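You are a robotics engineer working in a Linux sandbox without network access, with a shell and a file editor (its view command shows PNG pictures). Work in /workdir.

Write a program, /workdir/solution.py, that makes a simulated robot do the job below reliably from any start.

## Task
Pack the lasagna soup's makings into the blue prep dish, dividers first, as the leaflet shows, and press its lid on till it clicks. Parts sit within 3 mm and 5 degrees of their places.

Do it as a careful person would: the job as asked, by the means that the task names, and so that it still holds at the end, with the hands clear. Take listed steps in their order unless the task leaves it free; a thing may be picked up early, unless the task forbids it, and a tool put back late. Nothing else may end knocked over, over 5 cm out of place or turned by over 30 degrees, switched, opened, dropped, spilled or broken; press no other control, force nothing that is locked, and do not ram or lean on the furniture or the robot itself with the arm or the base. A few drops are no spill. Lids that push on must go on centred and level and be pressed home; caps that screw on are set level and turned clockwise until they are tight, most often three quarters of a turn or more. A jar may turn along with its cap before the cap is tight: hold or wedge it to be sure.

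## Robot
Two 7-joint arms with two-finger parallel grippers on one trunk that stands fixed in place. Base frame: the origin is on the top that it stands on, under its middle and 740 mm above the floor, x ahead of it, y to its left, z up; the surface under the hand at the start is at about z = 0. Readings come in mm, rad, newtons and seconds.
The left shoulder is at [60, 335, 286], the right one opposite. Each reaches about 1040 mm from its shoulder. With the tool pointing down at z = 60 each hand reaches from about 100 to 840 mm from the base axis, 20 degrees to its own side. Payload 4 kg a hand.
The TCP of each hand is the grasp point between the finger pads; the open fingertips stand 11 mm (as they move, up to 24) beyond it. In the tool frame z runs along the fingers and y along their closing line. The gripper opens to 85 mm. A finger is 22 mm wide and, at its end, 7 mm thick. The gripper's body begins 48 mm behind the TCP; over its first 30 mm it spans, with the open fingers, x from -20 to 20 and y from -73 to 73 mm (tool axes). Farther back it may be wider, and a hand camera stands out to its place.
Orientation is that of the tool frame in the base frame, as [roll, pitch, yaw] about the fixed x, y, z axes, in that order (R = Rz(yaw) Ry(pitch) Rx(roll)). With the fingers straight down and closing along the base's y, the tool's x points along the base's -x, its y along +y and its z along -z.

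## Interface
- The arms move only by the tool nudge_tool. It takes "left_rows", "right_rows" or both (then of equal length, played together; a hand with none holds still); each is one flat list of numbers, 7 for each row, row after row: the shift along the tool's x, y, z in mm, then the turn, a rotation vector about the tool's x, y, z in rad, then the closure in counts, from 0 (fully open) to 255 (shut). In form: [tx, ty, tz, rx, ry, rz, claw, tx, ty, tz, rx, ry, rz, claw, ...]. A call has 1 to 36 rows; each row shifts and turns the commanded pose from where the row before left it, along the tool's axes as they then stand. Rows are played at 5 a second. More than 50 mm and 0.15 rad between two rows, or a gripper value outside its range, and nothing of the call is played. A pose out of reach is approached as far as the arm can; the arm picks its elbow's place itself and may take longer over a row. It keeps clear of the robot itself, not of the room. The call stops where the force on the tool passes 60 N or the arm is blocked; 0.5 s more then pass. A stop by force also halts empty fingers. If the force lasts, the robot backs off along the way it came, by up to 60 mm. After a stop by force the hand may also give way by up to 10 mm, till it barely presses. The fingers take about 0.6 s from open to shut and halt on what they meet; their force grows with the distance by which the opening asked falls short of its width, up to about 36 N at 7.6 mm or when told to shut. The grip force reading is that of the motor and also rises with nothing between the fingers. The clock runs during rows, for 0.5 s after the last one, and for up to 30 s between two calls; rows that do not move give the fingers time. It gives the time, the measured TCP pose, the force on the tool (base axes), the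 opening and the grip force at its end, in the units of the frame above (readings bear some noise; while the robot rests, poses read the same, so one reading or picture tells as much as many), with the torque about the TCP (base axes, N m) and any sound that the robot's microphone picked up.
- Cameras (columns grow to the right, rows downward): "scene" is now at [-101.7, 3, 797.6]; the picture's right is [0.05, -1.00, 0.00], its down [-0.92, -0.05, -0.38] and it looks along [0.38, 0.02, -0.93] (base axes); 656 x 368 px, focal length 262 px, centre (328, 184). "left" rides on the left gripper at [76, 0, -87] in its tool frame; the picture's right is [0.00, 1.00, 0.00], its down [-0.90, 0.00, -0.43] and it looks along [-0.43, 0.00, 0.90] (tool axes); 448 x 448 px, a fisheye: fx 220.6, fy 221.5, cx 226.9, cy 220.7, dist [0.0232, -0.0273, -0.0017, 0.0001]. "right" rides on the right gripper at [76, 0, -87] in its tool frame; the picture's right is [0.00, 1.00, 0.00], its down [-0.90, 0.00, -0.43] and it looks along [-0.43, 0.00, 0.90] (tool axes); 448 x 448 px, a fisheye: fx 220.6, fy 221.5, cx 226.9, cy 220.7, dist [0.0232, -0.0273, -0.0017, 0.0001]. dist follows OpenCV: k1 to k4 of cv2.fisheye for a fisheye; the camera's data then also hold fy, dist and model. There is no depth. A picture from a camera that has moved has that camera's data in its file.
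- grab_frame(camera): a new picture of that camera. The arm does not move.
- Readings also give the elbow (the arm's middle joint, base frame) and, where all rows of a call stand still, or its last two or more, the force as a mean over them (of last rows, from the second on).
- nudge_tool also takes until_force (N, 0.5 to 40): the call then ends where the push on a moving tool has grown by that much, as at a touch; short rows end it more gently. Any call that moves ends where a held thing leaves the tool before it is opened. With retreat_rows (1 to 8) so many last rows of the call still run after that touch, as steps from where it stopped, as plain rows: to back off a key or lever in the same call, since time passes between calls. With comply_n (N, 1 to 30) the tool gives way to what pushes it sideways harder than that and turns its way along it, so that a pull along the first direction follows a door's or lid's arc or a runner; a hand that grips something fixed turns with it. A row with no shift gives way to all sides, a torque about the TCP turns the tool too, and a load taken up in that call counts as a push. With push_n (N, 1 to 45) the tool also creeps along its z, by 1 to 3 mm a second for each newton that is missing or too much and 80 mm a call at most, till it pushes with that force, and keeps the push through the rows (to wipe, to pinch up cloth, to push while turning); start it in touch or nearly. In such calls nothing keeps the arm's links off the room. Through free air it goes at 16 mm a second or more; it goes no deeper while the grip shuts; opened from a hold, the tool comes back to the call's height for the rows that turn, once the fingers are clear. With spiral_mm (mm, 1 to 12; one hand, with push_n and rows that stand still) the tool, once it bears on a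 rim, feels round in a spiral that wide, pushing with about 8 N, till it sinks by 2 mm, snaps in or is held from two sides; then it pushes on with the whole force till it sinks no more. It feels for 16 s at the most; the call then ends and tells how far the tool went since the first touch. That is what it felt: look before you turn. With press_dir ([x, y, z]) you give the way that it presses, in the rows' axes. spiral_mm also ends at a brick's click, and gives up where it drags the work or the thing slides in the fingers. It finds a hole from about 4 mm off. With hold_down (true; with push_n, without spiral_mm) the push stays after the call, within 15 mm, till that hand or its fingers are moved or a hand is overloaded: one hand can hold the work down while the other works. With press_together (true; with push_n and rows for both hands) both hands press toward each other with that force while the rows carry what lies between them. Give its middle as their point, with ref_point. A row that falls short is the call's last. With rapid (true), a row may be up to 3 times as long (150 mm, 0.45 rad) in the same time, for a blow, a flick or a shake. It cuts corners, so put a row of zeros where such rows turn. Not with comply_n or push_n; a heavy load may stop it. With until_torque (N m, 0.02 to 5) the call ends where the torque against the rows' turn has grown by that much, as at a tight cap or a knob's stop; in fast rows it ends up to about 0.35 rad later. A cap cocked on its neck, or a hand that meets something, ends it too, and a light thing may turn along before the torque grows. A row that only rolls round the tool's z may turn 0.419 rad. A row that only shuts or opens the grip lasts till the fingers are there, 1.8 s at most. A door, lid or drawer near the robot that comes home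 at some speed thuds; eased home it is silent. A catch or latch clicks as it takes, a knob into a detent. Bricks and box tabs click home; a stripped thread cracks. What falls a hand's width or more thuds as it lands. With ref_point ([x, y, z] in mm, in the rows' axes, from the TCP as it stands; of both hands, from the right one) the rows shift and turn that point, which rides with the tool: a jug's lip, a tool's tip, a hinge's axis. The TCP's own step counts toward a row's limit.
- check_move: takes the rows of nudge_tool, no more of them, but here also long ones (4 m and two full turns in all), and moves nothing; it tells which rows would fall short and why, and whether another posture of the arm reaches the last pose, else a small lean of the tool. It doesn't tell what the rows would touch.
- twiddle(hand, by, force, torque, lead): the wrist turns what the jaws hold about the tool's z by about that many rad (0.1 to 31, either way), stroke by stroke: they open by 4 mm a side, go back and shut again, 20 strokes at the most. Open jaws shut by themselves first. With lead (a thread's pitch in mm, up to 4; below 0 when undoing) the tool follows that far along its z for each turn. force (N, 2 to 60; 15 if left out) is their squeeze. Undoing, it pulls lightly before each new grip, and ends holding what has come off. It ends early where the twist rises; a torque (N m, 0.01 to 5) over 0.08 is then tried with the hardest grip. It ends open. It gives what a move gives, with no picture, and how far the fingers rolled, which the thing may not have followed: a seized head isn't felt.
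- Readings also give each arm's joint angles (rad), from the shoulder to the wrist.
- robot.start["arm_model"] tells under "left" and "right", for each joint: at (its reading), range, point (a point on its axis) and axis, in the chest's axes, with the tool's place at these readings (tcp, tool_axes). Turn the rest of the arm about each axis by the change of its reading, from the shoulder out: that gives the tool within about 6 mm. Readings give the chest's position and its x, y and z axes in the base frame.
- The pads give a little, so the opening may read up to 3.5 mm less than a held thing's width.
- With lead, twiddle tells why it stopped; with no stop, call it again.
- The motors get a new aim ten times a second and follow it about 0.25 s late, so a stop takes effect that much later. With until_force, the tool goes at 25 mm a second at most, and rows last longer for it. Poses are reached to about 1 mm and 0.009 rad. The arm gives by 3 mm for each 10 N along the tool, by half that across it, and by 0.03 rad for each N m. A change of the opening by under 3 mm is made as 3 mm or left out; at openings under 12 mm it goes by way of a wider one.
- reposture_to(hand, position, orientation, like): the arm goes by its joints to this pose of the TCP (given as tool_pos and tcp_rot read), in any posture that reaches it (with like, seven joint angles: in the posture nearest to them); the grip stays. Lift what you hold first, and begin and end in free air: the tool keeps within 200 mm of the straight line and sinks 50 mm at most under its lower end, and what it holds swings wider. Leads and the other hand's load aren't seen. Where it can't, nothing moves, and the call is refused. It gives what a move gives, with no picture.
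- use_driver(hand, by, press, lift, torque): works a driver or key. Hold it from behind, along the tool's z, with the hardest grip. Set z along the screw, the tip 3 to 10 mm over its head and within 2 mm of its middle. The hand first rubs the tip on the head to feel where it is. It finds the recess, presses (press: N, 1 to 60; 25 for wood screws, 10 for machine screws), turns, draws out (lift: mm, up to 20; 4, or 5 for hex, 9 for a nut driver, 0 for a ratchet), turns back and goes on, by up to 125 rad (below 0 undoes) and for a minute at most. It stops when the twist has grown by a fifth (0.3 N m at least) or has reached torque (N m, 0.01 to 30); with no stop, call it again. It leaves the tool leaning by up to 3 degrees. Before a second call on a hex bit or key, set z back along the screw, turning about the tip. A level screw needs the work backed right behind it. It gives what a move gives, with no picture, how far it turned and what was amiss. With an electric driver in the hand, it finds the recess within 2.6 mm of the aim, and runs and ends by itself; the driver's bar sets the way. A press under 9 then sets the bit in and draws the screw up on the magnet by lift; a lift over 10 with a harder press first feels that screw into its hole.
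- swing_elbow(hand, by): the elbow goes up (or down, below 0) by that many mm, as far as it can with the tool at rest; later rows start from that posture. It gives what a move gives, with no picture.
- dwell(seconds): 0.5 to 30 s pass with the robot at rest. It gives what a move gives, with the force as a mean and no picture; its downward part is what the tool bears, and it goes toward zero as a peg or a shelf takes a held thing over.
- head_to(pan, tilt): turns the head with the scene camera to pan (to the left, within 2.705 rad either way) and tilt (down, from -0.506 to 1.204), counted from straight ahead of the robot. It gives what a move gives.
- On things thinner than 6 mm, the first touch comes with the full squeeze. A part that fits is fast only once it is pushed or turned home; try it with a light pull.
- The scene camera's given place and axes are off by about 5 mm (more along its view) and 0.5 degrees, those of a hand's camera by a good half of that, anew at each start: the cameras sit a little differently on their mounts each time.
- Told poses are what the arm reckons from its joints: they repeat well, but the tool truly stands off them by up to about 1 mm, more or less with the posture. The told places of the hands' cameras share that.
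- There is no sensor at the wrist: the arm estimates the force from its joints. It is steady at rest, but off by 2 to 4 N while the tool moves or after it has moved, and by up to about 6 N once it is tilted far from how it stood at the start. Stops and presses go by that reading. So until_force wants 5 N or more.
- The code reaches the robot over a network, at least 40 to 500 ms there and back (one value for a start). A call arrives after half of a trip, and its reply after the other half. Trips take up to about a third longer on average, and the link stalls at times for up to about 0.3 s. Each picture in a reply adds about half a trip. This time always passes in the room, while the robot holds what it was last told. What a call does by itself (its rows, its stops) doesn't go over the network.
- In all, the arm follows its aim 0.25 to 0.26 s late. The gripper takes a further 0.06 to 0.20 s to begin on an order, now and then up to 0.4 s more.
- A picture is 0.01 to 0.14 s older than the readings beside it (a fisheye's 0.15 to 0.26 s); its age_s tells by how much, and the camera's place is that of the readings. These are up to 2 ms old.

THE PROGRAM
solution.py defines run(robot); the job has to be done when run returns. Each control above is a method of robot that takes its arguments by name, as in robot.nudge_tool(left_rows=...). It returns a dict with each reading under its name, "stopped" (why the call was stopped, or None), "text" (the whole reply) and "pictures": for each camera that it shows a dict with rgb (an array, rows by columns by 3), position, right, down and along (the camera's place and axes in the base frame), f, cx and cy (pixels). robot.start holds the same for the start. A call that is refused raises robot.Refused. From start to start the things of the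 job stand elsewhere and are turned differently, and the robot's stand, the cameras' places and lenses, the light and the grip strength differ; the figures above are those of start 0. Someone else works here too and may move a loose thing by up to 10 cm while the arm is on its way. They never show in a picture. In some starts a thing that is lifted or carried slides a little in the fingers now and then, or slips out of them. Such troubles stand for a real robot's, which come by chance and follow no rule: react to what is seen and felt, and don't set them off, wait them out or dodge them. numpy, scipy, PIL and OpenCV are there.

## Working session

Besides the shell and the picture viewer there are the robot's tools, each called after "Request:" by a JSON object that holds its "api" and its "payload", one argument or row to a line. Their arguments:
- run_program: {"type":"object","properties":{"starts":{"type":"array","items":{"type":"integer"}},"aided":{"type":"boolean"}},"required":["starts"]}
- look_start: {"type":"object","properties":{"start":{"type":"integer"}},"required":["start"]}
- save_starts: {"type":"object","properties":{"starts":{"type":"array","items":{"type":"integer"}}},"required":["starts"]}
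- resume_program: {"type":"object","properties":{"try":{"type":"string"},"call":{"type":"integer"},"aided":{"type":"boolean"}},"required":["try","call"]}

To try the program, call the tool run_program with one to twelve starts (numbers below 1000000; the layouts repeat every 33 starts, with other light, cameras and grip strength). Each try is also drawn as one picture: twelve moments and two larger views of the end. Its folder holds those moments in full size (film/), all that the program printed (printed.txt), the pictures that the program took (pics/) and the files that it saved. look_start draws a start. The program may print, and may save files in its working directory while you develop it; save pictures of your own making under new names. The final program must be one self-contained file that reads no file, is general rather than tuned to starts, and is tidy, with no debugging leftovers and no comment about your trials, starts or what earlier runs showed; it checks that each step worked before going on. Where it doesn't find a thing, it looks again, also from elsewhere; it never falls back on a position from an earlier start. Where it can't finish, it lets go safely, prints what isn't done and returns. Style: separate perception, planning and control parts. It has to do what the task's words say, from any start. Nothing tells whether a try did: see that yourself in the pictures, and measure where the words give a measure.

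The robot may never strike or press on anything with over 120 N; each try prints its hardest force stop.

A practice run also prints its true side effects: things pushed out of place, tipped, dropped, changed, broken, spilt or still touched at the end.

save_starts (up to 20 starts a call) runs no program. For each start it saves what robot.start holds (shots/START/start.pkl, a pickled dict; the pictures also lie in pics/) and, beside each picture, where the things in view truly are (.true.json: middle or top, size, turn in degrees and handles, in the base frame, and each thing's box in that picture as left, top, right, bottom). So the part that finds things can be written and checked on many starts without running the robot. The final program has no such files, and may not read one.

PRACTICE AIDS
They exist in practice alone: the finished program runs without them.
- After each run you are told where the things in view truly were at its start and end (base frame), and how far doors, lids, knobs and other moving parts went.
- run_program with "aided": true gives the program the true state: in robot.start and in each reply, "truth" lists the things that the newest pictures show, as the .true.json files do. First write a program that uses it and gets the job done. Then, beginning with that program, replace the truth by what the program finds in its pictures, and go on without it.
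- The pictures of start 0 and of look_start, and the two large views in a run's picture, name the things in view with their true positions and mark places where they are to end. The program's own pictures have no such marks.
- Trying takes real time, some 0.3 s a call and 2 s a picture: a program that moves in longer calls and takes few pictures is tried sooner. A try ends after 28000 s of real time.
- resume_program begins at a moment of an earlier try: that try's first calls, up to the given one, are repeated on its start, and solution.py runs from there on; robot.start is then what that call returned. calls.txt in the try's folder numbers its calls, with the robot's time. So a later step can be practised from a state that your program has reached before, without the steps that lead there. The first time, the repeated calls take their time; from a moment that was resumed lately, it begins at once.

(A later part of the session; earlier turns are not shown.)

```bash
cd /workdir; cat src/d_looks.py src/d_eyes.py
```

```text
# ======================================================================================================
# Perception: what the things look like
# ======================================================================================================


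def spread_along(half_x, half_y, radius, z, spacing):
    return resample(ring_points(half_x, half_y, radius, z), spacing)[0]


def circle(radius, z, count):
    angles = np.arange(count) * 2 * np.pi / count
    return np.column_stack([radius * np.cos(angles), radius * np.sin(angles), np.full(count, float(z))])


def on_sheet(across, up):
    """Points on the leaflet's page: `across` in mm from its middle, `up` from 0 at its foot to 1."""
    return np.array([SHEET_FOOT + s * (SHEET_TOP - SHEET_FOOT) + X * u for u in across for s in up])


def divider_pattern(tint, half):
    along = np.linspace(4 - half, half - 4, 14)
    return [(tint, box_points(along, [0], (46, 34)), 0.8),
            (tint, box_points(along, (-7, 7), [48]), -0.3),
            (tint, box_points((-half - 12, -half - 6, half + 6, half + 12), [0], [46]), -0.2),
            ("wood", box_points((-36, -12, 12, 36), (14, 26, 38), [14]), 0.2)]


def tub_pattern(tint, rim):
    return [(tint, np.vstack([circle(8, 36, 5), circle(18, 38, 10)]), 0.75), (rim, circle(26, 42, 16), 0.25),
            (tint, circle(36, 42, 12), -0.6), ("wood", circle(12, 38, 6), -0.3)]


PATTERNS = {
    "leaflet": [("print", on_sheet((-165, -135, -65, -35, 35, 65, 135, 165), (0.44, 0.72)), 0.35),
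                ("print", on_sheet((-115, -85, 75, 105, 135), (0.12, 0.2)), 0.35),
                ("paper", on_sheet((-190, -170, -25, 20, 185), (0.05, 0.14, 0.23)), 0.2),
                ("paper", on_sheet((130, 160, 190), [0.95]), 0.1),
                ("print", on_sheet((-190, -170, -25, 20, 185), (0.05, 0.14, 0.23)), -0.3),
                ("paper", np.vstack([on_sheet((-225, 225), (0.05, 0.15, 0.25)), on_sheet((-180, -90, 0, 90, 180), [-0.05])]), -0.2)],
    "dish": [("blue", spread_along(106, 76, 5, RIM - 2, 18), 0.8), ("blue", spread_along(104, 74, 5, 10, 35), 0.2),
             ("blue", spread_along(117, 87, 10, RIM, 18), -0.8)],
    "holder": [("stripe", box_points(np.linspace(-70, 70, 12), [-SLOT], (52, 40)), 0.5),
               ("wood", box_points((-43, -22, 0, 22, 43), (-36, -10, 0, 10, 36), [20]), 0.4),
               ("white", box_points(np.linspace(-100, 100, 14), [SLOT], [52]), 0.2),
               ("wood", spread_along(88, 55, 9, 20, 20), -0.4), ("wood", box_points((-70, -60, 60, 70), (0, SLOT), [30]), -0.2)],
    "long": divider_pattern("line", 104.5),
    "short": divider_pattern("stripe", 74.5),
    "sausage": [("brown", box_points(np.linspace(-46, 46, 9), (-7, 0, 7), [16]), 1.0),
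                ("brown", spread_along(61, 19, 19, 14, 12), -0.7), ("orange", box_points((-40, 0, 40), [0], [20]), -0.1)],
    "noodles": [("yellow", box_points((-50, -37, -24, 24, 37, 50), (-18, 0, 18), [26]), 0.7),
                ("red", box_points((-7, 7), (-18, 0, 18), [26]), 0.3), ("yellow", spread_along(66, 34, 9, 26, 15), -0.5)],
    "onion": tub_pattern("straw", "line"),
    "spinach": tub_pattern("green", "green"),
    "lid": [("line", spread_along(113, 83, 3, 8, 14), 0.7), ("ice", np.vstack([circle(4, 33, 3), circle(11, 32, 6)]), 0.3),
            ("line", spread_along(98, 68, 3, 8, 25), -0.25), ("line", spread_along(128, 98, 9, 8, 30), -0.25),
            ("ice", circle(32, 33, 8), -0.15)]}


def blueness(rgb):
    return rgb @ np.float32([-1, 0, 1])


def warmth(rgb):
    return rgb @ np.float32([1, 0, -1])


def greenness(rgb):
    return rgb @ np.float32([-0.5, 1, -0.5])


def ruddiness(rgb):
    return -greenness(rgb)


def whiteness(rgb):
    return rgb.min(-1)


def iciness(rgb):
    return rgb.mean(-1) + 2 * np.minimum(blueness(rgb), 20)


def darkness(rgb):
    return -brightness(rgb)


def ball_points(centre, radius):
    return np.vstack([circle(radius * np.cos(a), radius * np.sin(a), 24) for a in np.linspace(-1.5, 1.5, 13)]) + centre


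DISH_HULL = np.vstack([ring_points(109, 79, 6, 0)] + [ring_points(109.7 - d, 79.7 - d, 6 - d, RIM - 2.5 + 2.5 * np.sin(a))
                                                      for a in np.linspace(0, np.pi / 2, 5) for d in [2.5 - 2.5 * np.cos(a)]])
SAUSAGE_HULL = np.vstack([ball_points((x, 0, 14), 13.5) for x in (-40.7, 40.7)])
NOODLE_HULL = box_points((-56.8, 56.8), (-24.8, 24.8), (0, 25))
TUB_HULL = np.vstack([circle(23, 0, 48), circle(27.5, 42, 48)])
LID_HULL = np.vstack([ring_points(114.5, 84.5, 1, z) for z in (0, SKIRT)])


def contour(hull, eye, spacing, cue, least, weight=1.0):
    return Stroke(*resample(silhouette(hull, eye), spacing), cue, least, weight)


def rim(points, eye, spacing, cue, least, weight=1.0):
    """A stroke along a level, counter-clockwise loop."""
    return Stroke(*resample(points if eye[2] > points[0, 2] else points[::-1], spacing), cue, least, weight)


def kept(stroke, which):
    return replace(stroke, points=stroke.points[which], directions=stroke.directions[which])


def dish_outline(eye):
    """The rim's outer edge against the table, and its inner edge on the sides whose outer wall is in sight."""
    outer = contour(DISH_HULL, eye, 3, blueness, 6)
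    inner = rim(ring_points(105.2, 75.2, 2, RIM - 1.5)[::-1], eye, 3, brightness, 0.08, 0.5)
    facing = (np.cross(Z, inner.directions) * (eye - inner.points)).sum(1) > 8
    return [kept(outer, outer.points[:, 2] > RIM - 4), kept(inner, facing)]


def divider_outline(half, cue, least, notch=None):
    def across(x, z, way):
        return Stroke(box_points([x], (-0.5, 0, 0.5), [z]), np.tile(way * Y, (3, 1)), cue, least, 3.0)

    def outline(eye):
        if abs(eye[1]) > 0.3 * (eye[2] - 48):
            return [contour(box_points((-half, half), (-2, 2), (0, 48)), eye, 2.5, cue, least)]
        sides = [Stroke(*resample(np.array([(-half, -2, 48), (half, -2, 48)]) * [way, way, 1], 2.0, False), cue, least)
                 for way in (-1, 1)]
        ends = [across(way * half, 0 if way * eye[0] > half and abs(eye[1]) < 4 else 48, way) for way in (-1, 1)]
        return sides + ends + ([across(notch - way * 2.5, 48, way) for way in (-1, 1)] if notch else [])
    return outline


def noodle_outline(eye):
    band = [np.array([(way * 14.3, -way * 20, 26), (way * 14.3, way * 20, 26)]) for way in (-1, 1)]
    return [contour(NOODLE_HULL, eye, 2, warmth, 10)] + [Stroke(*resample(line, 2, False), ruddiness, 8) for line in band]


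def onion_outline(eye):
    return [rim(circle(27.5, 42, 48), eye, 2, whiteness, 8), rim(circle(25.5, 42, 48)[::-1], eye, 2, whiteness, 8)]


def lid_outline(eye):
    return [contour(LID_HULL, eye, 3, iciness, 8), rim(circle(16.5, 32, 40), eye, 2, iciness, 8, 0.6)]


OUTLINES = {
    "dish": dish_outline,
    "long": divider_outline(104.5, whiteness, 8, CROSSING),
    "short": divider_outline(74.5, warmth, 7),
    "sausage": lambda eye: [contour(SAUSAGE_HULL, eye, 1.5, warmth, 7)],
    "noodles": noodle_outline,
    "onion": onion_outline,
    "spinach": lambda eye: [contour(TUB_HULL, eye, 2, greenness, 5)],
    "lid": lid_outline}

# ======================================================================================================
# Perception: finding and measuring the things
# ======================================================================================================

MOUNT = pose_of((76.3, 0, -87.3), -Y * 0.445) @ flat_pose(0, 0, 0, np.pi / 2)  # a hand's camera in the tool frame


def pad_outline(gap):
    """The edges of the finger pads that a hand's camera sees, in the tool frame."""
    side, tip = gap / 2, fingertip(gap)
    lines = np.array([((11, 1.2, -34), (11, 1.2, -3)), ((11, 7.5, -12), (11, 7.5, -34)), ((9, 0, 0), (-8, 0, 0)),
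                      ((-11, 0, -4), (-11, 0, -33)), ((11, 6.5, -37.5), (11, 2.5, -37.5))]) + [0, side, tip]
    pieces = [resample(line, 1.0, False) for line in (*lines, *lines[:, ::-1] * [1, -1, 1])]
    return [Stroke(*map(np.vstack, zip(*pieces)), darkness, 0.12)]


def measure_mount(picture, gap):
    """Where a hand's camera really sits on its tool, going by the fingers in its picture."""
    view = View(picture, shifted(tool_pose((300, 0, 300)) @ MOUNT, 0))
    pads = inverse(MOUNT)

    def outline(_):
        return [replace(stroke, points=moved(pads, stroke.points), directions=stroke.directions @ pads[:3, :3].T)
                for stroke in pad_outline(gap)]
    fit = fit_outline([view], outline, view.pose, (2, 2, 3, 0.003, 0.003, 0.003), (14, 10, 6, 3, 2, 2))
    return MOUNT @ inverse(fit.pose) @ view.pose if fit.support > 0.4 else MOUNT


LIKELY = {"leaflet": 0.5, "dish": 0.4, "holder": 0.5, "long": 0.45, "short": 0.5, "sausage": 0.5,
          "noodles": 0.5, "onion": 0.58, "spinach": 0.5, "lid": 0.4}  # the least score of a pattern that is there
LID_EDGES = [block(229, 4, SKIRT, y=y) for y in (-82.5, 82.5)] + [block(4, 169, SKIRT, x=x) for x in (-112.5, 112.5)]


def around(pose, reach):
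    return pose[:2, 3] + np.array([[-reach], [reach]])


def dip(profile, places, at):
    """How far a profile lies under its surroundings near a place."""
    lows = ndimage.uniform_filter1d(profile, 3)[np.abs(places - at) <= 3.5]
    sides = [np.median(profile[np.abs(places - at - way * 9) <= 4]) for way in (-1, 1)]
    return min(sides) - lows.min()


class Eyes:
    """Takes pictures and keeps the poses of the things up to date."""

    def __init__(self, body, kit, pictures):
        self.body, self.kit = body, kit
        self.mounts = {hand: measure_mount(pictures[hand], body.gap(hand)) for hand in HANDS}
        self.first_views = [self.view(camera, pictures[camera]) for camera in ("scene", *HANDS)]

    def look(self, camera):
        return self.view(camera, self.body.picture(camera))

    def view(self, camera, picture):
        parts = list(TRUNK[:1] if camera == "scene" else TRUNK)
        for hand, arm in self.body.arms.items():
            tool, joints = self.body.tool(hand), arm.forward(self.body.posture(hand))[1][0]
            parts += [arm.pedestal, *(Rod(*link) for link in links(joints)[:2 if hand == camera else 3])]
            if hand == camera:
                parts += [solid.at(tool) for solid in gripper_solids(min(self.body.gap(hand), OPEN))]
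            else:
                parts += [Rod(joints[6], moved(tool, -70 * Z), 50), Solid(box_points((-25, 105), (-70, 70), (-170, -20))).at(tool)]
        if camera == "scene":
            return View(picture, None, parts)
        return View(picture, self.body.tool(camera) @ self.mounts[camera], parts, self.body.tool(camera))

    def blockers(self, thing, view, load=None):
        """The bodies that may hide a thing."""
        kit, bodies = self.kit, []
        for near in kit.known([thing, kit.holder, kit.lid]):
            if not (load and load.part is near) and not (near.packed and thing is kit.dish) and (near.packed or near.shape != thing.shape):
                bodies += near.bodies()
        if load and load.part is not thing:
            held = self.body.tool(load.hand) @ inverse(load.grip)
            bodies += [solid.at(held) for solid in (LID_EDGES if load.part is kit.lid else load.part.solids)]
        return bodies

    def candidates(self, thing, view, area, load=None):
        """Poses in an area at which a thing seems to stand, the likeliest first."""
        step = 8 if thing is self.kit.leaflet else 4 if np.ptp(area, axis=0).max() > 400 else 2.5
        period = FULL_TURN if thing.shape == "short" else HALF_TURN if thing is self.kit.dish else thing.period
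        count = max(int(period * max(thing.size) / step / 3.2), 1)
        turns = [flat_pose(0, 0, thing.rest, period * k / count) for k in range(count)]
        return scan(view, PATTERNS[thing.shape], turns, area, step, view.covered(self.blockers(thing, view, load), 0.0))

    def fit(self, thing, view, guess, blockers=(), loose=4.0):
        """The thing's outline, fitted level and at about the height of the guess."""
        turn = 3 * loose / max(thing.size) if thing.period else 0
        reach = np.clip(1.2 * view.pixels(loose), 3, 10)
        return fit_outline([view], OUTLINES[thing.shape], guess, (loose, loose, 1.5, 0, 0, turn), (reach, reach * 0.7, 3, 2), blockers)

    def ribs(self, view, pose, load=None):
        """How much more the side walls' ribs show at +x than at -x of the dish."""
        places, evidence = np.arange(-50, 50.1, 0.5), np.zeros(2)
        for side in (-1, 1):
            points = moved(pose, box_points(places, [side * 71.5], np.linspace(18, 44, 7))).reshape(len(places), -1, 3)
            seen = view.sees(points.reshape(-1, 3), self.blockers(self.kit.dish, view, load)).reshape(len(places), -1)
            light = brightness(sample(view.rgb, view.project(points)))
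            detail = np.abs(np.median(ndimage.gaussian_filter1d(light, 2.5, axis=0, order=2), axis=1))
            spots = [np.abs(places - way * CROSSING) < 8 for way in (1, -1)]
            if all(seen[spot].mean() > 0.8 for spot in spots):
                evidence += [detail[spot].mean() for spot in spots]
        return np.log((evidence[0] + 1e-4) / (evidence[1] + 1e-4))

    def notch(self, view, pose):
        """How much more a notch shows at +x than at -x of a divider's top."""
        places = np.arange(-50, 50.1, 0.5)
        points = moved(pose, box_points(places, (-0.7, 0, 0.7), [48]))
        profile = brightness(sample(view.rgb, view.project(points))).reshape(-1, 3).mean(1)
        return dip(profile, places, CROSSING), dip(profile, places, -CROSSING)
```

```bash
cd /workdir; cat src/e_arm.py src/f_plan.py src/g_control.py
```

```text
# ======================================================================================================
# Planning: the arms' kinematics
# ======================================================================================================

HANDS = ("left", "right")
TOOL_DOWN = np.diag([-1.0, 1.0, -1.0, 1.0])
WRIST = 309.5  # from the TCP back to the wrist's middle
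OPEN = 85.0
TRUNK = [Rod((0, 0, 0), (5, 0, 130), 52), Rod((-10, 0, 130), (-105, 0, 760), 35), Rod((-115, -40, 805), (-115, 40, 805), 60)]


def other(hand):
    return HANDS[hand == "left"]


def tool_pose(position, yaw=0.0, pitch=0.0, roll=0.0):
    """The tool pointing down and closing across `yaw`, its camera towards -x; it leans to -x by pitch, -y by roll."""
    return pose_of(position, Z * yaw) @ pose_of(rotvec=X * roll) @ pose_of(rotvec=-Y * pitch) @ TOOL_DOWN


def turns(axis, angles):
    """Rotation matrices about one axis, for many angles."""
    cross = np.cross(np.eye(3), axis)
    return np.eye(3) + np.sin(angles)[:, None, None] * cross + (1 - np.cos(angles))[:, None, None] * (cross @ cross)


class Arm:
    """Forward and inverse kinematics of one arm, for many postures at a time."""

    def __init__(self, model, chest):
        self.at, self.limits = np.array(model["at"]), np.array(model["range"])
        self.points = moved(chest, model["point"])
        self.axes = unit(np.array(model["axis"]) @ chest[:3, :3].T)
        self.tool = chest @ pose_of(model["tcp"], rotvec_of(np.array(model["tool_axes"]).T))
        self.shoulder = self.points[1]
        self.pedestal = Rod(self.points[0] * [1, 1, 0], self.shoulder, 52)

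    def forward(self, postures):
        """The tool's poses, and each joint's point and axis."""
        postures = np.atleast_2d(postures)
        turn, shift = np.tile(np.eye(3), (len(postures), 1, 1)), np.zeros((len(postures), 3))
        points, axes = [], []
        for point, axis, angles in zip(self.points, self.axes, (postures - self.at).T):
            points.append(turn @ point + shift)
            axes.append(turn @ axis)
            turn = turn @ turns(axis, angles)
            shift = points[-1] - turn @ point
        tools = np.tile(np.eye(4), (len(postures), 1, 1))
        tools[:, :3, :3], tools[:, :3, 3] = turn @ self.tool[:3, :3], turn @ self.tool[:3, 3] + shift
        return tools, np.stack(points, 1), np.stack(axes, 1)

    def refine(self, postures, targets, rounds=8):
        """Move the postures to the target poses, leaving the upper arm's twist as it is. Tells which arrived."""
        postures = np.array(postures, float)
        for _ in range(rounds):
            tools, points, axes = self.forward(postures)
            twist = Rotation.from_matrix(targets[:, :3, :3] @ tools[:, :3, :3].transpose(0, 2, 1)).as_rotvec()
            miss = np.hstack([(targets - tools)[:, :3, 3] / 300, twist])
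            jac = np.concatenate([np.cross(axes, tools[:, None, :3, 3] - points) / 300, axes], 2)
            jac[:, 2] = 0
            step = (jac @ np.linalg.solve(jac.transpose(0, 2, 1) @ jac + 1e-4 * np.eye(6), miss[..., None]))[..., 0]
            postures += step / np.maximum(np.abs(step).max(1, keepdims=True) / 0.6, 1)
        return postures, np.linalg.norm(miss, axis=1) < 3e-3

    def solve(self, targets, twists):
        """Postures with the elbow up, for target poses and twists of the upper arm. Tells which are usable."""
        postures = np.tile([0.0, 0.6, 0.0, 1.5, 0.0, 1.04, 0.0], (len(targets), 1))
        postures[:, 2] = twists
        _, points, _ = self.forward(postures)
        have, want = points[:, 5] - self.shoulder, targets[:, :3, 3] - WRIST * targets[:, :3, 2] - self.shoulder
        postures[:, 0] = wrap(np.arctan2(want[:, 1], want[:, 0]) - np.arctan2(have[:, 1], have[:, 0])) * self.axes[0, 2]
        tools, _, axes = self.forward(postures)
        now, then = tools[:, :3, 1], targets[:, :3, 1]
        postures[:, 6] = np.arctan2((np.cross(now, then) * axes[:, 6]).sum(1), (now * then).sum(1))
        postures, arrived = self.refine(postures, targets, 12)
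        postures = wrap(postures)
        return postures, arrived & (self.play(postures) > 0)

    def play(self, postures):
        """How far the postures stay from the nearest end of a joint."""
        return np.minimum(postures - self.limits[:, 0], self.limits[:, 1] - postures).min(-1)


def fingertip(gap):
    """How far the fingertips stand beyond the TCP at an opening."""
    return np.sqrt(57.5 ** 2 - (gap / 2 - 5.5) ** 2) - 33


def hand_balls(gap):
    """Balls (x, y, z, radius) in the tool frame that cover the gripper and its camera."""
    side, tip = gap / 2, fingertip(gap)
    half = [(x, side + 4.5, tip - 5, 6) for x in (-5, 5)] \
        + [(x, side + 6.5, tip - back, 7.5) for x in (-4, 4) for back in (16, 29)] \
        + [(0, side + 12, tip - 56, 20), (0, 50, -62, 24), (55, 26, -152, 27)]
    middle = [(0, 0, -72, 38), (0, 0, -115, 46), (80, 0, -100, 26), (52, 0, -120, 22), (-38, 0, -100, 24)]
    return np.vstack([half, np.array(half) * [1, -1, 1, 1], middle])


def links(joints):
    """The upper arm, the forearm and the wrist as (from, to, radius), given the joints' points."""
    return [(joints[..., a, :], joints[..., b, :], radius) for a, b, radius in ((1, 3, 58), (3, 5, 52), (5, 6, 48))]


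def gripper_solids(gap):
    """The parts of the gripper that its own camera sees, in the tool frame."""
    side, tip = gap / 2, fingertip(gap)
    pad = np.vstack([box_points((-11, 11), (side, side + 7), (tip - 38, tip)), box_points((-9, 9), [side + 13], (tip - 38, tip - 9))])
    inner = np.vstack([box_points((-18, 18), (side + 3, side + 16), [tip - 40]), box_points((-19, 19), (5, 20), [-85])])
    outer = np.vstack([box_points((-14, 14), (side + 8, side + 33), [tip - 43]), box_points((-19, 19), (20, 72), [-85])])
    return [Solid(points * [1, way, 1]) for points in (pad, inner, outer) for way in (1, -1)] \
        + [Solid(box_points((-30, 30), (-40, 40), (-130, -59.5)))]

# ======================================================================================================
# Planning: grips, postures and routes
# ======================================================================================================

CARRY = 135.0  # the TCP's height between things
PARKED = np.array([0.2, -0.2, 0.0, 0.65, 0.0, 1.3])  # the hand stands high over its own side
TWISTS = np.array([0.0, -0.35, 0.35, -0.8, 0.8, -1.2, 1.2])
SLOPE_DRIFT = 6.0  # per rad of slope, how far the underside of a thing moves on as it comes to lie flat
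PITCHES = (0.0, -0.15, 0.15, -0.3, 0.3, -0.45, 0.45, -0.6, 0.6)


@dataclass(frozen=True)
class Handling:
    """How a shape is taken: always across its y, from above."""
    width: float  # between the pads
    opening: float  # on the way down to it
    squeeze: float  # the opening asked while it is held
    tips: float  # the fingertips' height over its underside
    offsets: tuple = (0.0,)  # where along its x it may be taken
    lowest_tips: float = 0.0  # in the dish the fingertips must stay this high, for want of room beside it
    pitches: tuple = PITCHES  # how far the tool may lean along it
    slope: float = 0.0  # it is let go with one end lower by this angle


HANDLING = {
    "long": Handling(4, 30, 0, 26, (0, -25, 50, -50)),
    "short": Handling(4, 30, 0, 28, (-30, 30, -42, 42)),
    "sausage": Handling(25, 39, 21, 17.3, lowest_tips=RIM + 1, pitches=(0.0,), slope=0.1),
    "noodles": Handling(50, 68, 44, 16, (0, -20, 20), lowest_tips=RIM - 4.5),
    "onion": Handling(54.5, 72, 50, 32),
    "spinach": Handling(54.5, 72, 50, 32),
    "lid": Handling(KNOB, 56, 0, LID_TOP + 3)}


@dataclass
class Plan:
    """One way to bring a part into the dish. `grip` is the tool's pose in the part's frame."""
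    hand: str
    grip: np.ndarray
    source: np.ndarray  # the part's pose, turned as the grip needs it
    place: np.ndarray  # its pose in the dish, turned likewise
    over_source: np.ndarray  # the arm's postures at carrying height
    over_place: np.ndarray


def grips_for(part):
    """Tool poses in the part's frame, and how awkward each is."""
    handling, grips, costs = HANDLING[part.shape], [], []
    flips = (0.0, np.pi) if part.period == FULL_TURN else (0.0,)
    for offset, pitch, flip in itertools.product(handling.offsets, handling.pitches, flips):
        tips = handling.tips + (11 * abs(np.sin(pitch)) if part.shape == "lid" else 0)
        grips.append(tool_pose((offset, 0, tips), flip, pitch) @ pose_of(-Z * fingertip(handling.width)))
        costs.append(abs(offset) / 60 + 6 * abs(pitch) + (0.4 if pitch else 0))
    return np.array(grips), np.array(costs)


def release_pose(part, goal, grip):
    """Where the tool lets a part go: with the part on its place, or as near over it as the fingers get."""
    handling = HANDLING[part.shape]
    tool = goal @ pose_of(-X * SLOPE_DRIFT * handling.slope, -Y * handling.slope) @ grip
    lean = abs(tool[2, 0])
    lowest_tips = DIVIDER_TOP - 4 if part.period == ROUND and lean > 0.1 else handling.lowest_tips
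    tips = (tool @ [0, 0, fingertip(handling.width), 1])[2] - 11 * lean
    return shifted(tool, Z * max(lowest_tips - tips, 0))


def ready_pose(part, target, grip):
    """The tool straight over `target`, with the part just clear of the dish's rim."""
    underside = moved(target @ inverse(grip), part.solids[0].points)[:, 2].min()
    return shifted(target, Z * (RIM + 7 - underside))


def load_balls(part, grip):
    """Balls in the tool frame along the edges of a held part."""
    length, width, height = part.size
    xs, ys = (np.linspace(-side / 2, side / 2, int(side // 40) + 2) for side in (length, width))
    points = moved(inverse(grip), box_points(xs, ys, (4, height - 4)))
    return np.column_stack([points, np.full(len(points), 4.0)])


class Planner:
    """Finds postures and routes that keep clear of the robot, the table and all that is known to stand on it."""

    def __init__(self, arms, kit, posture_of):
        self.arms, self.kit, self.posture_of = arms, kit, posture_of

    def parked(self, hand):
        return np.append(PARKED, np.clip(self.posture_of(hand)[6], -2.6, 2.6))

    def clearance(self, hand, postures, balls, idle=None, ignore=()):
        """For each posture, the room left around the arm and `balls`; `idle` is the other arm's posture."""
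        arm = self.arms[hand]
        tools, joints, _ = arm.forward(postures)
        spots = [(a + s * (b - a), r) for a, b, r in links(joints) for s in (0.25, 0.5, 0.75, 1.0)]
        centres = np.concatenate([np.stack([c for c, _ in spots], 1),
                                  balls[:, :3] @ tools[:, :3, :3].transpose(0, 2, 1) + tools[:, None, :3, 3]], 1)
        radii = np.concatenate([[r for _, r in spots], balls[:, 3]])
        room = centres[..., 2] + 4

        idle_tool, idle_joints, _ = self.arms[other(hand)].forward(self.posture_of(other(hand)) if idle is None else idle)
        rods = [Rod(*link) for link in links(idle_joints[0])] + [Rod(idle_joints[0, 6], idle_tool[0, :3, 3], 100)]
        for rod in (*rods, self.arms[other(hand)].pedestal, *TRUNK):
            room = np.minimum(room, rod.gaps(centres) - 6)
        room[:, 4:] = np.minimum(room[:, 4:], arm.pedestal.gaps(centres[:, 4:]) - 6)

        for thing in self.kit.known(ignore):
            near = np.linalg.norm(centres - thing.pose[:3, 3], axis=-1) < np.linalg.norm(thing.size) + 130
            for body in thing.bodies():
                room[near] = np.minimum(room[near], body.gaps(centres[near]) - (12 if thing is self.kit.leaflet else 0))
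        if self.kit.leaflet.pose is not None:  # a wall may stand right behind it
            room[:, 3:] = np.minimum(room[:, 3:], 115 - moved(inverse(self.kit.leaflet.pose), centres[:, 3:])[..., 1])
        return (room - radii).min(1)

    def postures_for(self, hand, poses, balls, ignore=(), heights=None):
        """Postures over each pose (poses by twists) from which the tool can go straight down to it, and their costs."""
        arm, lows = self.arms[hand], np.repeat(poses, len(TWISTS), 0)
        highs = lows.copy()
        highs[:, 2, 3] = np.maximum(CARRY, lows[:, 2, 3]) if heights is None else heights
        high, usable = arm.solve(highs, np.tile(TWISTS, len(poses)))
        costs = np.full(len(lows), np.inf)
        if usable.any():
            low, arrived = arm.refine(high[usable], lows[usable])
            room, play = np.inf, np.inf
            for postures in (high[usable], (high[usable] + low) / 2, low):
                room = np.minimum(room, self.clearance(hand, postures, balls, self.parked(other(hand)), ignore))
                play = np.minimum(play, np.minimum(arm.play(postures), postures[:, 3] - 0.2))
            cost = 0.6 * np.abs(low[:, 2]) + 8 * np.maximum(0.22 - play, 0) + 0.1 * np.maximum(20 - room, 0)
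            costs[usable] = np.where(arrived & (room > -1) & (play > 0.05), cost, np.inf)
        return high.reshape(len(poses), -1, 7), costs.reshape(len(poses), -1)

    def effort(self, hand, postures):
        """The cost of bringing an arm to postures, and the other one out of its way."""
        return 0.15 * (np.abs(postures - self.posture_of(hand)).max(-1)
                       + np.abs(self.parked(other(hand)) - self.posture_of(other(hand))).max())

    def stands(self, poses, costs=0.0, hands=HANDS, balls=None):
        """Yield (hand, index of the pose, posture) to bring a hand to any of the poses, the best first."""
        options = []
        for hand in hands:
            postures, cost = self.postures_for(hand, poses, hand_balls(OPEN) if balls is None else balls,
                                               heights=np.repeat(poses[:, 2, 3], len(TWISTS)))
            cost = cost + self.effort(hand, postures) + np.reshape(costs, (-1, 1))
            options += [(cost[i, k], hand, i, postures[i, k]) for i, k in enumerate(cost.argmin(1))]
        for cost, *option in sorted(options, key=lambda option: option[0]):
            if np.isfinite(cost):
                yield option

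    def plans(self, part):
        """Yield ways to bring a part from where it lies to its place, the best first."""
        handling, (grips, awkward) = HANDLING[part.shape], grips_for(part)
        places = [part.place @ flat_pose(0, 0, 0, a) for a in np.arange(0, 6, part.period or HALF_TURN)]
        sources = [part.pose @ flat_pose(0, 0, 0, a) for a in np.arange(0, 6, part.period or np.pi / 6)]
        picks = np.array([source @ grip for grip in grips for source in sources])
        puts = np.array([release_pose(part, self.kit.dish.pose @ place, grip) for grip in grips for place in places])
        in_dish = [thing for thing in self.kit.things if thing.packed or thing in (self.kit.dish, part)]
        options = []
        for hand in HANDS:
            first, first_cost = self.postures_for(hand, picks, hand_balls(handling.opening), [part])
            last, last_cost = self.postures_for(hand, puts, hand_balls(handling.width + 4), in_dish)
            first, last = (q.reshape(len(grips), -1, 7) for q in (first, last))
            costs = awkward[:, None, None] + last_cost.reshape(len(grips), 1, -1) \
                + (first_cost.reshape(len(grips), -1) + self.effort(hand, first))[:, :, None] \
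                + 0.15 * np.abs(first[:, :, None] - last[:, None]).max(-1)
            for g, s in itertools.product(range(len(grips)), range(len(sources))):
                table = costs[g, s * len(TWISTS):(s + 1) * len(TWISTS)]
                i, k = np.unravel_index(table.argmin(), table.shape)
                options.append((table[i, k], Plan(hand, grips[g], sources[s], places[k // len(TWISTS)],
                                                  first[g, s * len(TWISTS) + i], last[g, k])))
        for cost, plan in sorted(options, key=lambda option: option[0]):
            if np.isfinite(cost):
                yield plan

    def routes(self, hand, goal, balls, ignore=()):
        """Yield lists of postures that lead the arm to `goal` with room to spare, the shortest first."""
        arm, start = self.arms[hand], self.posture_of(hand)
        needed = min(15.0, self.clearance(hand, np.array([start, goal]), balls, ignore=ignore).min() - 2)
        lifts = [np.array([0, -up, 0, fold, 0, up - fold, 0]) for up, fold in
                 ((0.12, 0), (0.25, 0), (0.3, 0.25), (0.45, 0), (0.5, 0.4), (0.7, 0.3), (0.35, -0.35), (0.6, -0.6))]
        ways = [[], [np.append(start[:6], goal[6])], [np.append(goal[:6], start[6])]]
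        for lift in lifts:
            ways += [[(start + goal) / 2 + lift], [start + lift], [goal + lift], [start + lift, goal + lift]]
        ways = [np.array([start, *way, goal]) for way in ways]
        for way in sorted(ways, key=lambda way: np.abs(np.diff(way, axis=0)).max(1).sum() + 0.3 * len(way)):
            path = np.vstack([np.linspace(a, b, int(np.abs(b - a).max() / 0.04) + 2) for a, b in zip(way, way[1:])])
            if arm.play(way[1:]).min() > 0.03 and self.clearance(hand, path, balls, ignore=ignore).min() >= needed:
                yield [stop for a, b in zip(way, way[1:]) for stop in self.legs(arm, a, b)]

    def legs(self, arm, start, end):
        """Split a joint move into legs on which the tool strays little from the straight line."""
        tcp = arm.forward(np.linspace(start, end, 12))[0][:, :3, 3]
        if segment_gaps(tcp, tcp, tcp[0], tcp[-1]).max() < 130 and tcp[:, 2].min() > min(tcp[0, 2], tcp[-1, 2]) - 30:
            return [end]
        return self.legs(arm, start, (start + end) / 2) + self.legs(arm, (start + end) / 2, end)

# ======================================================================================================
# Control
# ======================================================================================================

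TOUCH = 10.0  # newtons


class Setback(Exception):
    """A step did not work out, but another try may."""


class Unfinished(Exception):
    """The job cannot go on."""


class Body:
    """Drives the robot and keeps its latest readings."""

    def __init__(self, robot):
        self.robot, self.readings, self.heard = robot, robot.start, []
        chest = pose_of(robot.start["chest position"], rotvec_of(np.array(robot.start["chest axes"]).T))
        self.arms = {hand: Arm(robot.start["arm_model"][hand], chest) for hand in HANDS}
        self.aim = {hand: self.tool(hand) for hand in HANDS}
        self.opening = {hand: min(self.gap(hand), OPEN) for hand in HANDS}

    def tool(self, hand):
        turn = Rotation.from_euler("xyz", self.readings[f"{hand}_tcp_rot"]).as_rotvec()
        return pose_of(self.readings[f"{hand}_tool_pos"], turn)

    def posture(self, hand):
        return np.array(self.readings[f"{hand}_joint angles"])

    def gap(self, hand):
        return self.readings[f"{hand}_finger_gap"]

    def picture(self, camera):
        return self.robot.grab_frame(camera=camera)["pictures"][camera]

    def note(self, readings):
        """Keep a call's readings; tells whether the call ran to its end."""
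        self.readings = readings
        if readings.get("heard"):
            self.heard.append(str(readings["heard"]))
        return not readings["stopped"] and not any("out of reach" in key for key in readings)

    def turn_head(self, pan, tilt):
        self.note(self.robot.head_to(pan=pan, tilt=tilt))

    def rows(self, hand, target, step):
        """Rows along the straight line from the commanded pose to the target, and one to come to rest."""
        start, claw = self.aim[hand], 255 - 3 * self.opening[hand]
        shift, turn = (target - start)[:3, 3], rotvec_of(inverse(start) @ target)
        count = int(np.clip(np.ceil(max(np.linalg.norm(shift) / step, np.linalg.norm(turn) / 0.1)), 1, 35))
        rows = [[*(start[:3, :3] @ rotation(turn * k / count)).T @ shift / count, *turn / count, claw]
                for k in range(count)] + [[0, 0, 0, 0, 0, 0, claw]]
        return {f"{hand}_rows": [float(value) for row in rows for value in row]}

    def can_reach(self, hand, target):
        return not any("fall short" in key for key in self.robot.check_move(**self.rows(hand, target, 10)))

    def line(self, hand, target, step=20.0, **options):
        """Move the tool straight to a pose; tells whether it got there."""
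        done = self.note(self.robot.nudge_tool(**self.rows(hand, target, step), **options))
        distance, angle = apart(self.tool(hand), target)
        pressed = np.linalg.norm(self.readings[f"{hand}_contact_force"]) > 6
        self.aim[hand] = target if done and (pressed or distance < 1.6 and angle < 0.015) else self.tool(hand)
        return done

    def feel(self, hand, target, force=TOUCH):
        """Move towards a pose till something is touched. The force is only estimated, so a touch has to repeat."""
        last = None
        for _ in range(5):
            if self.line(hand, target, 5.0, until_force=force):
                return True
            if last is not None and apart(self.tool(hand), last)[0] < 2:
                break
            last = self.tool(hand)
        return False

    def rise(self, hand, height):
        if self.aim[hand][2, 3] < height - 1:
            self.line(hand, at_height(self.aim[hand], height), 14.0)

    def grip(self, hand, opening):
        if opening != self.opening[hand]:
            self.opening[hand] = opening
            self.note(self.robot.nudge_tool(**{f"{hand}_rows": [0, 0, 0, 0, 0, 0, float(255 - 3 * opening)] * 2}))

    def swing(self, hand, posture):
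        """Go to a posture by the joints; False where the robot refuses."""
        pose = self.arms[hand].forward(posture)[0][0]
        try:
            done = self.note(self.robot.reposture_to(
                hand=hand, position=pose[:3, 3].tolist(), like=posture.tolist(),
                orientation=Rotation.from_matrix(pose[:3, :3]).as_euler("xyz").tolist()))
        except self.robot.Refused:
            return False
        self.aim[hand] = pose if done else self.tool(hand)
        if not done:
            raise Setback(f"the {hand} arm was stopped on its way")
        return True

    def settle(self):
        self.note(self.robot.dwell(seconds=0.5))
```

```bash
cd /workdir; cat src/h_job.py
```

```text
# ======================================================================================================
# The job
# ======================================================================================================

TRIES = 6
LOOKOUTS = [(330, 230), (330, -230), (150, 400), (150, 60), (200, -400), (520, 400), (520, -400), (560, 0), (720, 100)]
WELL_PLACED = (2.0, np.radians(3.0))


@dataclass
class Load:
    """A part in a hand. `grip` is the tool's pose in the part's frame, `source` where the part was taken."""
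    part: Thing
    hand: str
    grip: np.ndarray
    source: np.ndarray


class Job:
    def __init__(self, robot):
        self.kit, self.body = Kit(), Body(robot)
        self.planner = Planner(self.body.arms, self.kit, self.body.posture)
        self.eyes = Eyes(self.body, self.kit, robot.start["pictures"])
        self.load = None

    def do(self):
        self.survey()
        self.insist(self.inspect_dish, self.kit.dish)
        for part in self.kit.parts:
            self.insist(self.pack, part)
        self.insist(self.check_contents, self.kit.dish)
        self.insist(self.close, self.kit.lid)

    def insist(self, step, thing):
        """Repeat a step till it works."""
        for _ in range(TRIES):
            try:
                return step(thing)
            except Setback as setback:
                print(f"{thing.name}: {setback}")
                self.let_go()
        raise Unfinished(f"too many setbacks with the {thing.name}")

    # ---- Getting about

    def balls(self, hand):
        """Balls that cover a hand and its load, and the things that are then no obstacles."""
        balls = hand_balls(min(self.body.gap(hand), OPEN))
        if self.load is None or self.load.hand != hand:
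            return balls, []
        return np.vstack([balls, load_balls(self.load.part, self.load.grip)]), [self.load.part]

    def travel(self, hand, posture):
        """Bring an arm to a posture by the first route that the robot accepts; False where there is none."""
        for refusals in range(4):
            if np.abs(posture - self.body.posture(hand)).max() < 0.01:
                return True
            route = next(itertools.islice(self.planner.routes(hand, posture, *self.balls(hand)), refusals, None), None)
            if route is None:
                break
            if all(self.body.swing(hand, stop) for stop in route):
                return True
        return False

    def park(self, hand):
        parked = self.planner.parked(hand)
        if np.abs(parked - self.body.posture(hand))[[1, 3, 5]].max() > 0.1:
            self.body.rise(hand, CARRY)
            return self.travel(hand, parked)
        return True

    def bring(self, hand, posture):
        """Bring an arm to a posture, with the other one out of its way."""
        self.park(other(hand))
        return self.travel(hand, posture)

    def hover(self, hand, pose):
        """Bring the tool over a pose, at carrying height."""
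        over = at_height(pose, max(CARRY, pose[2, 3]))
        self.body.rise(hand, CARRY)
        distance, angle = apart(over, self.body.aim[hand])
        if distance < 25 and angle < 0.2 and self.body.line(hand, over):
            return
        in_dish = [thing for thing in self.kit.things if thing.packed or thing is self.kit.dish]
        balls, carried = self.balls(hand)
        postures, costs = self.planner.postures_for(hand, pose[None], hand_balls(self.body.gap(hand)), in_dish + carried)
        costs = costs[0] + self.planner.effort(hand, postures[0])
        if not any(self.bring(hand, postures[0, k]) for k in np.argsort(costs)[:3] if np.isfinite(costs[k])):
            raise Setback("no way there")
        self.body.line(hand, over)

    # ---- Looking

    def survey(self):
        for hand in (*HANDS, HANDS[0]):
            self.park(hand)
        self.body.turn_head(0.0, 1.05)
        self.eyes.search(self.kit.things, [self.eyes.look("scene"), *self.eyes.first_views])
        if self.kit.leaflet.pose is None:
            self.eyes.search([self.kit.leaflet], [self.examine(flat_pose(330, 0), 400)])

    def examine(self, spot, height, turns=np.arange(12) * np.pi / 6, hands=HANDS):
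        """A view of a spot from above, by whichever hand gets there most easily."""
        leans = [(turn, lean) for turn in turns for lean in (0.0, -0.3, 0.3, -0.6)]
        poses = np.array([at_height(spot, 0) @ tool_pose((0, 0, 0), *lean) @ pose_of((-45, 0, -height)) for lean in leans])
        costs = [4 * abs(lean) for _, lean in leans]
        for hand, _, posture in itertools.islice(self.planner.stands(poses, costs, hands), 5):
            self.body.rise(hand, CARRY)
            if self.bring(hand, posture):
                self.body.grip(hand, OPEN)
                self.body.settle()
                return self.eyes.look(hand)
        raise Setback("no way to look there")

    def find(self, thing, last=None):
        """Look for a thing: around where it was, then all over the table."""
        spots = [(flat_pose(*spot), 330) for spot in LOOKOUTS]
        if last is not None:
            spots = [(last, 240)] + sorted(spots, key=lambda spot: apart(spot[0], last)[0])
        for spot, height in spots:
            try:
                view = self.examine(spot, height)
            except Setback:
                continue
            if self.eyes.search([thing], [view]) or self.eyes.search([thing], [view, self.eyes.look("scene")]):
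                return
        raise Unfinished(f"the {thing.name} is nowhere to be seen")

    def inspect_dish(self, dish):
        """Measure the dish and learn which way round it stands; gives the view of it."""
        for _ in range(3):
            if dish.pose is None:
                self.find(dish)
            before = dish.pose
            view = self.examine(before, 160, np.arange(4) * np.pi / 2)
            if not self.eyes.follow(dish, view):
                self.find(dish, before)
            elif apart(dish.pose, dish.nearest_alike(before, dish.pose))[0] < 40 and self.eyes.orient(dish, view):
                return view
        raise Setback("it cannot be made out")

    # ---- Taking and putting

    def fetch(self, part):
        """Take a part and lift it; gives the plan that it was taken by."""
        if part.pose is None:
            self.find(part)
        for _ in range(4):
            plan, before = self.approach(part), part.pose
            view = self.eyes.look(plan.hand)
            if not (self.eyes.follow(part, view) and self.eyes.orient(part, view)):
                self.find(part, before)
                continue
            source = part.nearest_alike(part.pose, plan.source)
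            distance, angle = apart(source, plan.source)
            if distance < 20 and angle < 0.2 and self.take(part, plan, source):
                return plan
        raise Setback("it does not stay where it was seen")

    def approach(self, part):
        """Bring a hand over a part, by the best plan that the robot can follow."""
        for plan in itertools.islice(self.planner.plans(part), 14):
            self.body.rise(plan.hand, CARRY)
            if self.bring(plan.hand, plan.over_source):
                self.body.grip(plan.hand, HANDLING[part.shape].width + 5 if part.packed else HANDLING[part.shape].opening)
                if self.body.can_reach(plan.hand, plan.source @ plan.grip):
                    self.body.settle()
                    return plan
        raise Setback("no hand gets to it")

    def take(self, part, plan, source):
        """Go down to a part, make sure that it is between the fingers, grip and lift it. False if it has moved."""
        body, hand, handling = self.body, plan.hand, HANDLING[part.shape]
        target = source @ plan.grip
        body.line(hand, at_height(target, body.aim[hand][2, 3]))
        arrived = body.feel(hand, target)
        seen = self.eyes.measure(part, self.eyes.look(hand), source) if arrived else None
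        if seen is None or apart(seen, source)[0] > 5:
            body.rise(hand, CARRY)
            return False
        part.pose = source = at_height(seen, source[2, 3])
        if apart(source @ plan.grip, body.tool(hand))[0] > 1:
            body.line(hand, source @ plan.grip)
        body.grip(hand, handling.squeeze)
        part.packed = False
        self.load = Load(part, hand, plan.grip, source)
        self.check_grip()
        body.rise(hand, CARRY)
        self.check_grip()
        return True

    def check_grip(self):
        load, handling = self.load, HANDLING[self.load.part.shape]
        if not max(handling.squeeze + 1.5, handling.width - 5) < self.body.gap(load.hand) < handling.width + 4:
            self.load = None
            self.body.grip(load.hand, min(self.body.gap(load.hand) + 6, OPEN))
            raise Setback("it is not in the fingers")

    def line_up(self, plan):
        """Bring the load just over its place, going by pictures of it and of the dish; gives where to let it go."""
        body, load, dish = self.body, self.load, self.kit.dish
        for _ in range(7):
            body.settle()
            self.check_grip()
            view = self.eyes.look(load.hand)
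            grip = self.eyes.measure_grip(load.part, view, load.grip)
            if grip is None:
                raise Setback("it has shifted in the fingers")
            load.grip, before = grip, dish.pose
            if not self.eyes.follow(dish, view, load) and not self.eyes.search([dish], [view, self.eyes.look("scene")]):
                dish.pose = before
                raise Setback("the dish is not to be seen")
            target = release_pose(load.part, dish.pose @ plan.place, grip)
            near = ready_pose(load.part, target, grip)
            distance, angle = apart(near, body.tool(load.hand))
            if distance < 2.0 and angle < 0.015:
                return target
            if apart(at_height(near, 0), at_height(body.tool(load.hand), 0))[0] > 12 or angle > 0.1:
                self.hover(load.hand, target)
            else:
                body.line(load.hand, at_height(near, body.aim[load.hand][2, 3]))
                if not body.feel(load.hand, near):
                    raise Setback("something is in the way over the dish")
        raise Setback("it does not come to lie over its place")

    def lower(self, plan, beyond):
        """Lower the load to where it is let go, and feel `beyond` that for the dish."""
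        body, hand = self.body, self.load.hand
        for _ in range(3):
            target = self.line_up(plan)
            near = at_height(target, body.aim[hand][2, 3])
            body.line(hand, near)
            body.feel(hand, shifted(target, -Z * beyond))
            if body.tool(hand)[2, 3] < target[2, 3] + 3.5:
                return
            print(f"{self.load.part.name}: caught {body.tool(hand)[2, 3] - target[2, 3]:.0f} mm over its place")
            body.rise(hand, CARRY)
        raise Setback("it does not go in")

    def release(self):
        load, self.load = self.load, None
        load.part.pose = self.body.tool(load.hand) @ inverse(load.grip)
        handling = HANDLING[load.part.shape]
        self.body.grip(load.hand, self.body.gap(load.hand) + (4 if handling.width > 10 else 12))
        self.body.rise(load.hand, CARRY)

    def carry(self, part):
        """Take a part and bring it over the dish."""
        plan = self.fetch(part)
        if not self.travel(plan.hand, plan.over_place):
            self.hover(plan.hand, release_pose(part, self.kit.dish.pose @ plan.place, plan.grip))
        return plan

    def pack(self, part):
        plan = self.carry(part)
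        self.lower(plan, 0.0 if HANDLING[part.shape].lowest_tips else 2.0)
        self.release()
        part.pose, part.packed = self.kit.goal(part), True
        self.body.grip(plan.hand, OPEN)
        self.check_place(part, self.eyes.look(plan.hand))

    def misplacement(self, part, view):
        """How far a packed part lies from its place, as a distance and an angle; None if it isn't seen there."""
        if not self.eyes.follow(self.kit.dish, view):
            return None
        seen = self.eyes.measure_in_dish(part, view)
        if seen is None:
            return None
        goal = self.kit.goal(part)
        part.pose = part.nearest_alike(seen, goal)
        return apart(at_height(part.pose, goal[2, 3]), goal)

    def check_place(self, part, view):
        miss = self.misplacement(part, view)
        print(part.name, "placed", miss and np.round(miss, 2))

    def check_contents(self, dish):
        view = self.inspect_dish(dish)
        for part in self.kit.parts:
            self.check_place(part, view)

    def close(self, lid):
        """Set the lid on and press it till it clicks."""
        body, plan = self.body, self.carry(lid)
        self.lower(plan, 0.0)
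        body.heard.clear()
        for force in (34.0, 40.0):
            body.line(plan.hand, shifted(body.aim[plan.hand], -Z * 40), 2.0, until_force=force)
            if body.heard:
                break
        print("heard", body.heard, body.readings[f"{plan.hand}_contact_force"])
        self.release()
        lid.pose, lid.packed = self.kit.goal(lid), True
        body.grip(plan.hand, OPEN)
        self.check_place(lid, self.eyes.look(plan.hand))

    def let_go(self):
        """Put back what is held and bring the hands up."""
        body, load = self.body, self.load
        if load is not None:
            target = load.source @ load.grip
            try:
                self.hover(load.hand, target)
            except Setback:
                target = at_height(body.aim[load.hand], target[2, 3])
            body.feel(load.hand, shifted(target, -Z))
            self.release()
            load.part.pose = load.source
        for hand in HANDS:
            body.rise(hand, CARRY)

    def withdraw(self):
        self.let_go()
        for hand in HANDS:
            self.body.rise(hand, CARRY + 60)


def run(robot):
    job = Job(robot)
    try:
        job.do()
    except (Unfinished, Setback, robot.Refused) as trouble:
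        left = [thing.name for thing in (*job.kit.parts, job.kit.lid) if not thing.packed]
        print(f"Not finished: {trouble}. Not in place: {', '.join(left)}.")
    else:
        print("All is packed and the lid is on.")
    job.withdraw()
```

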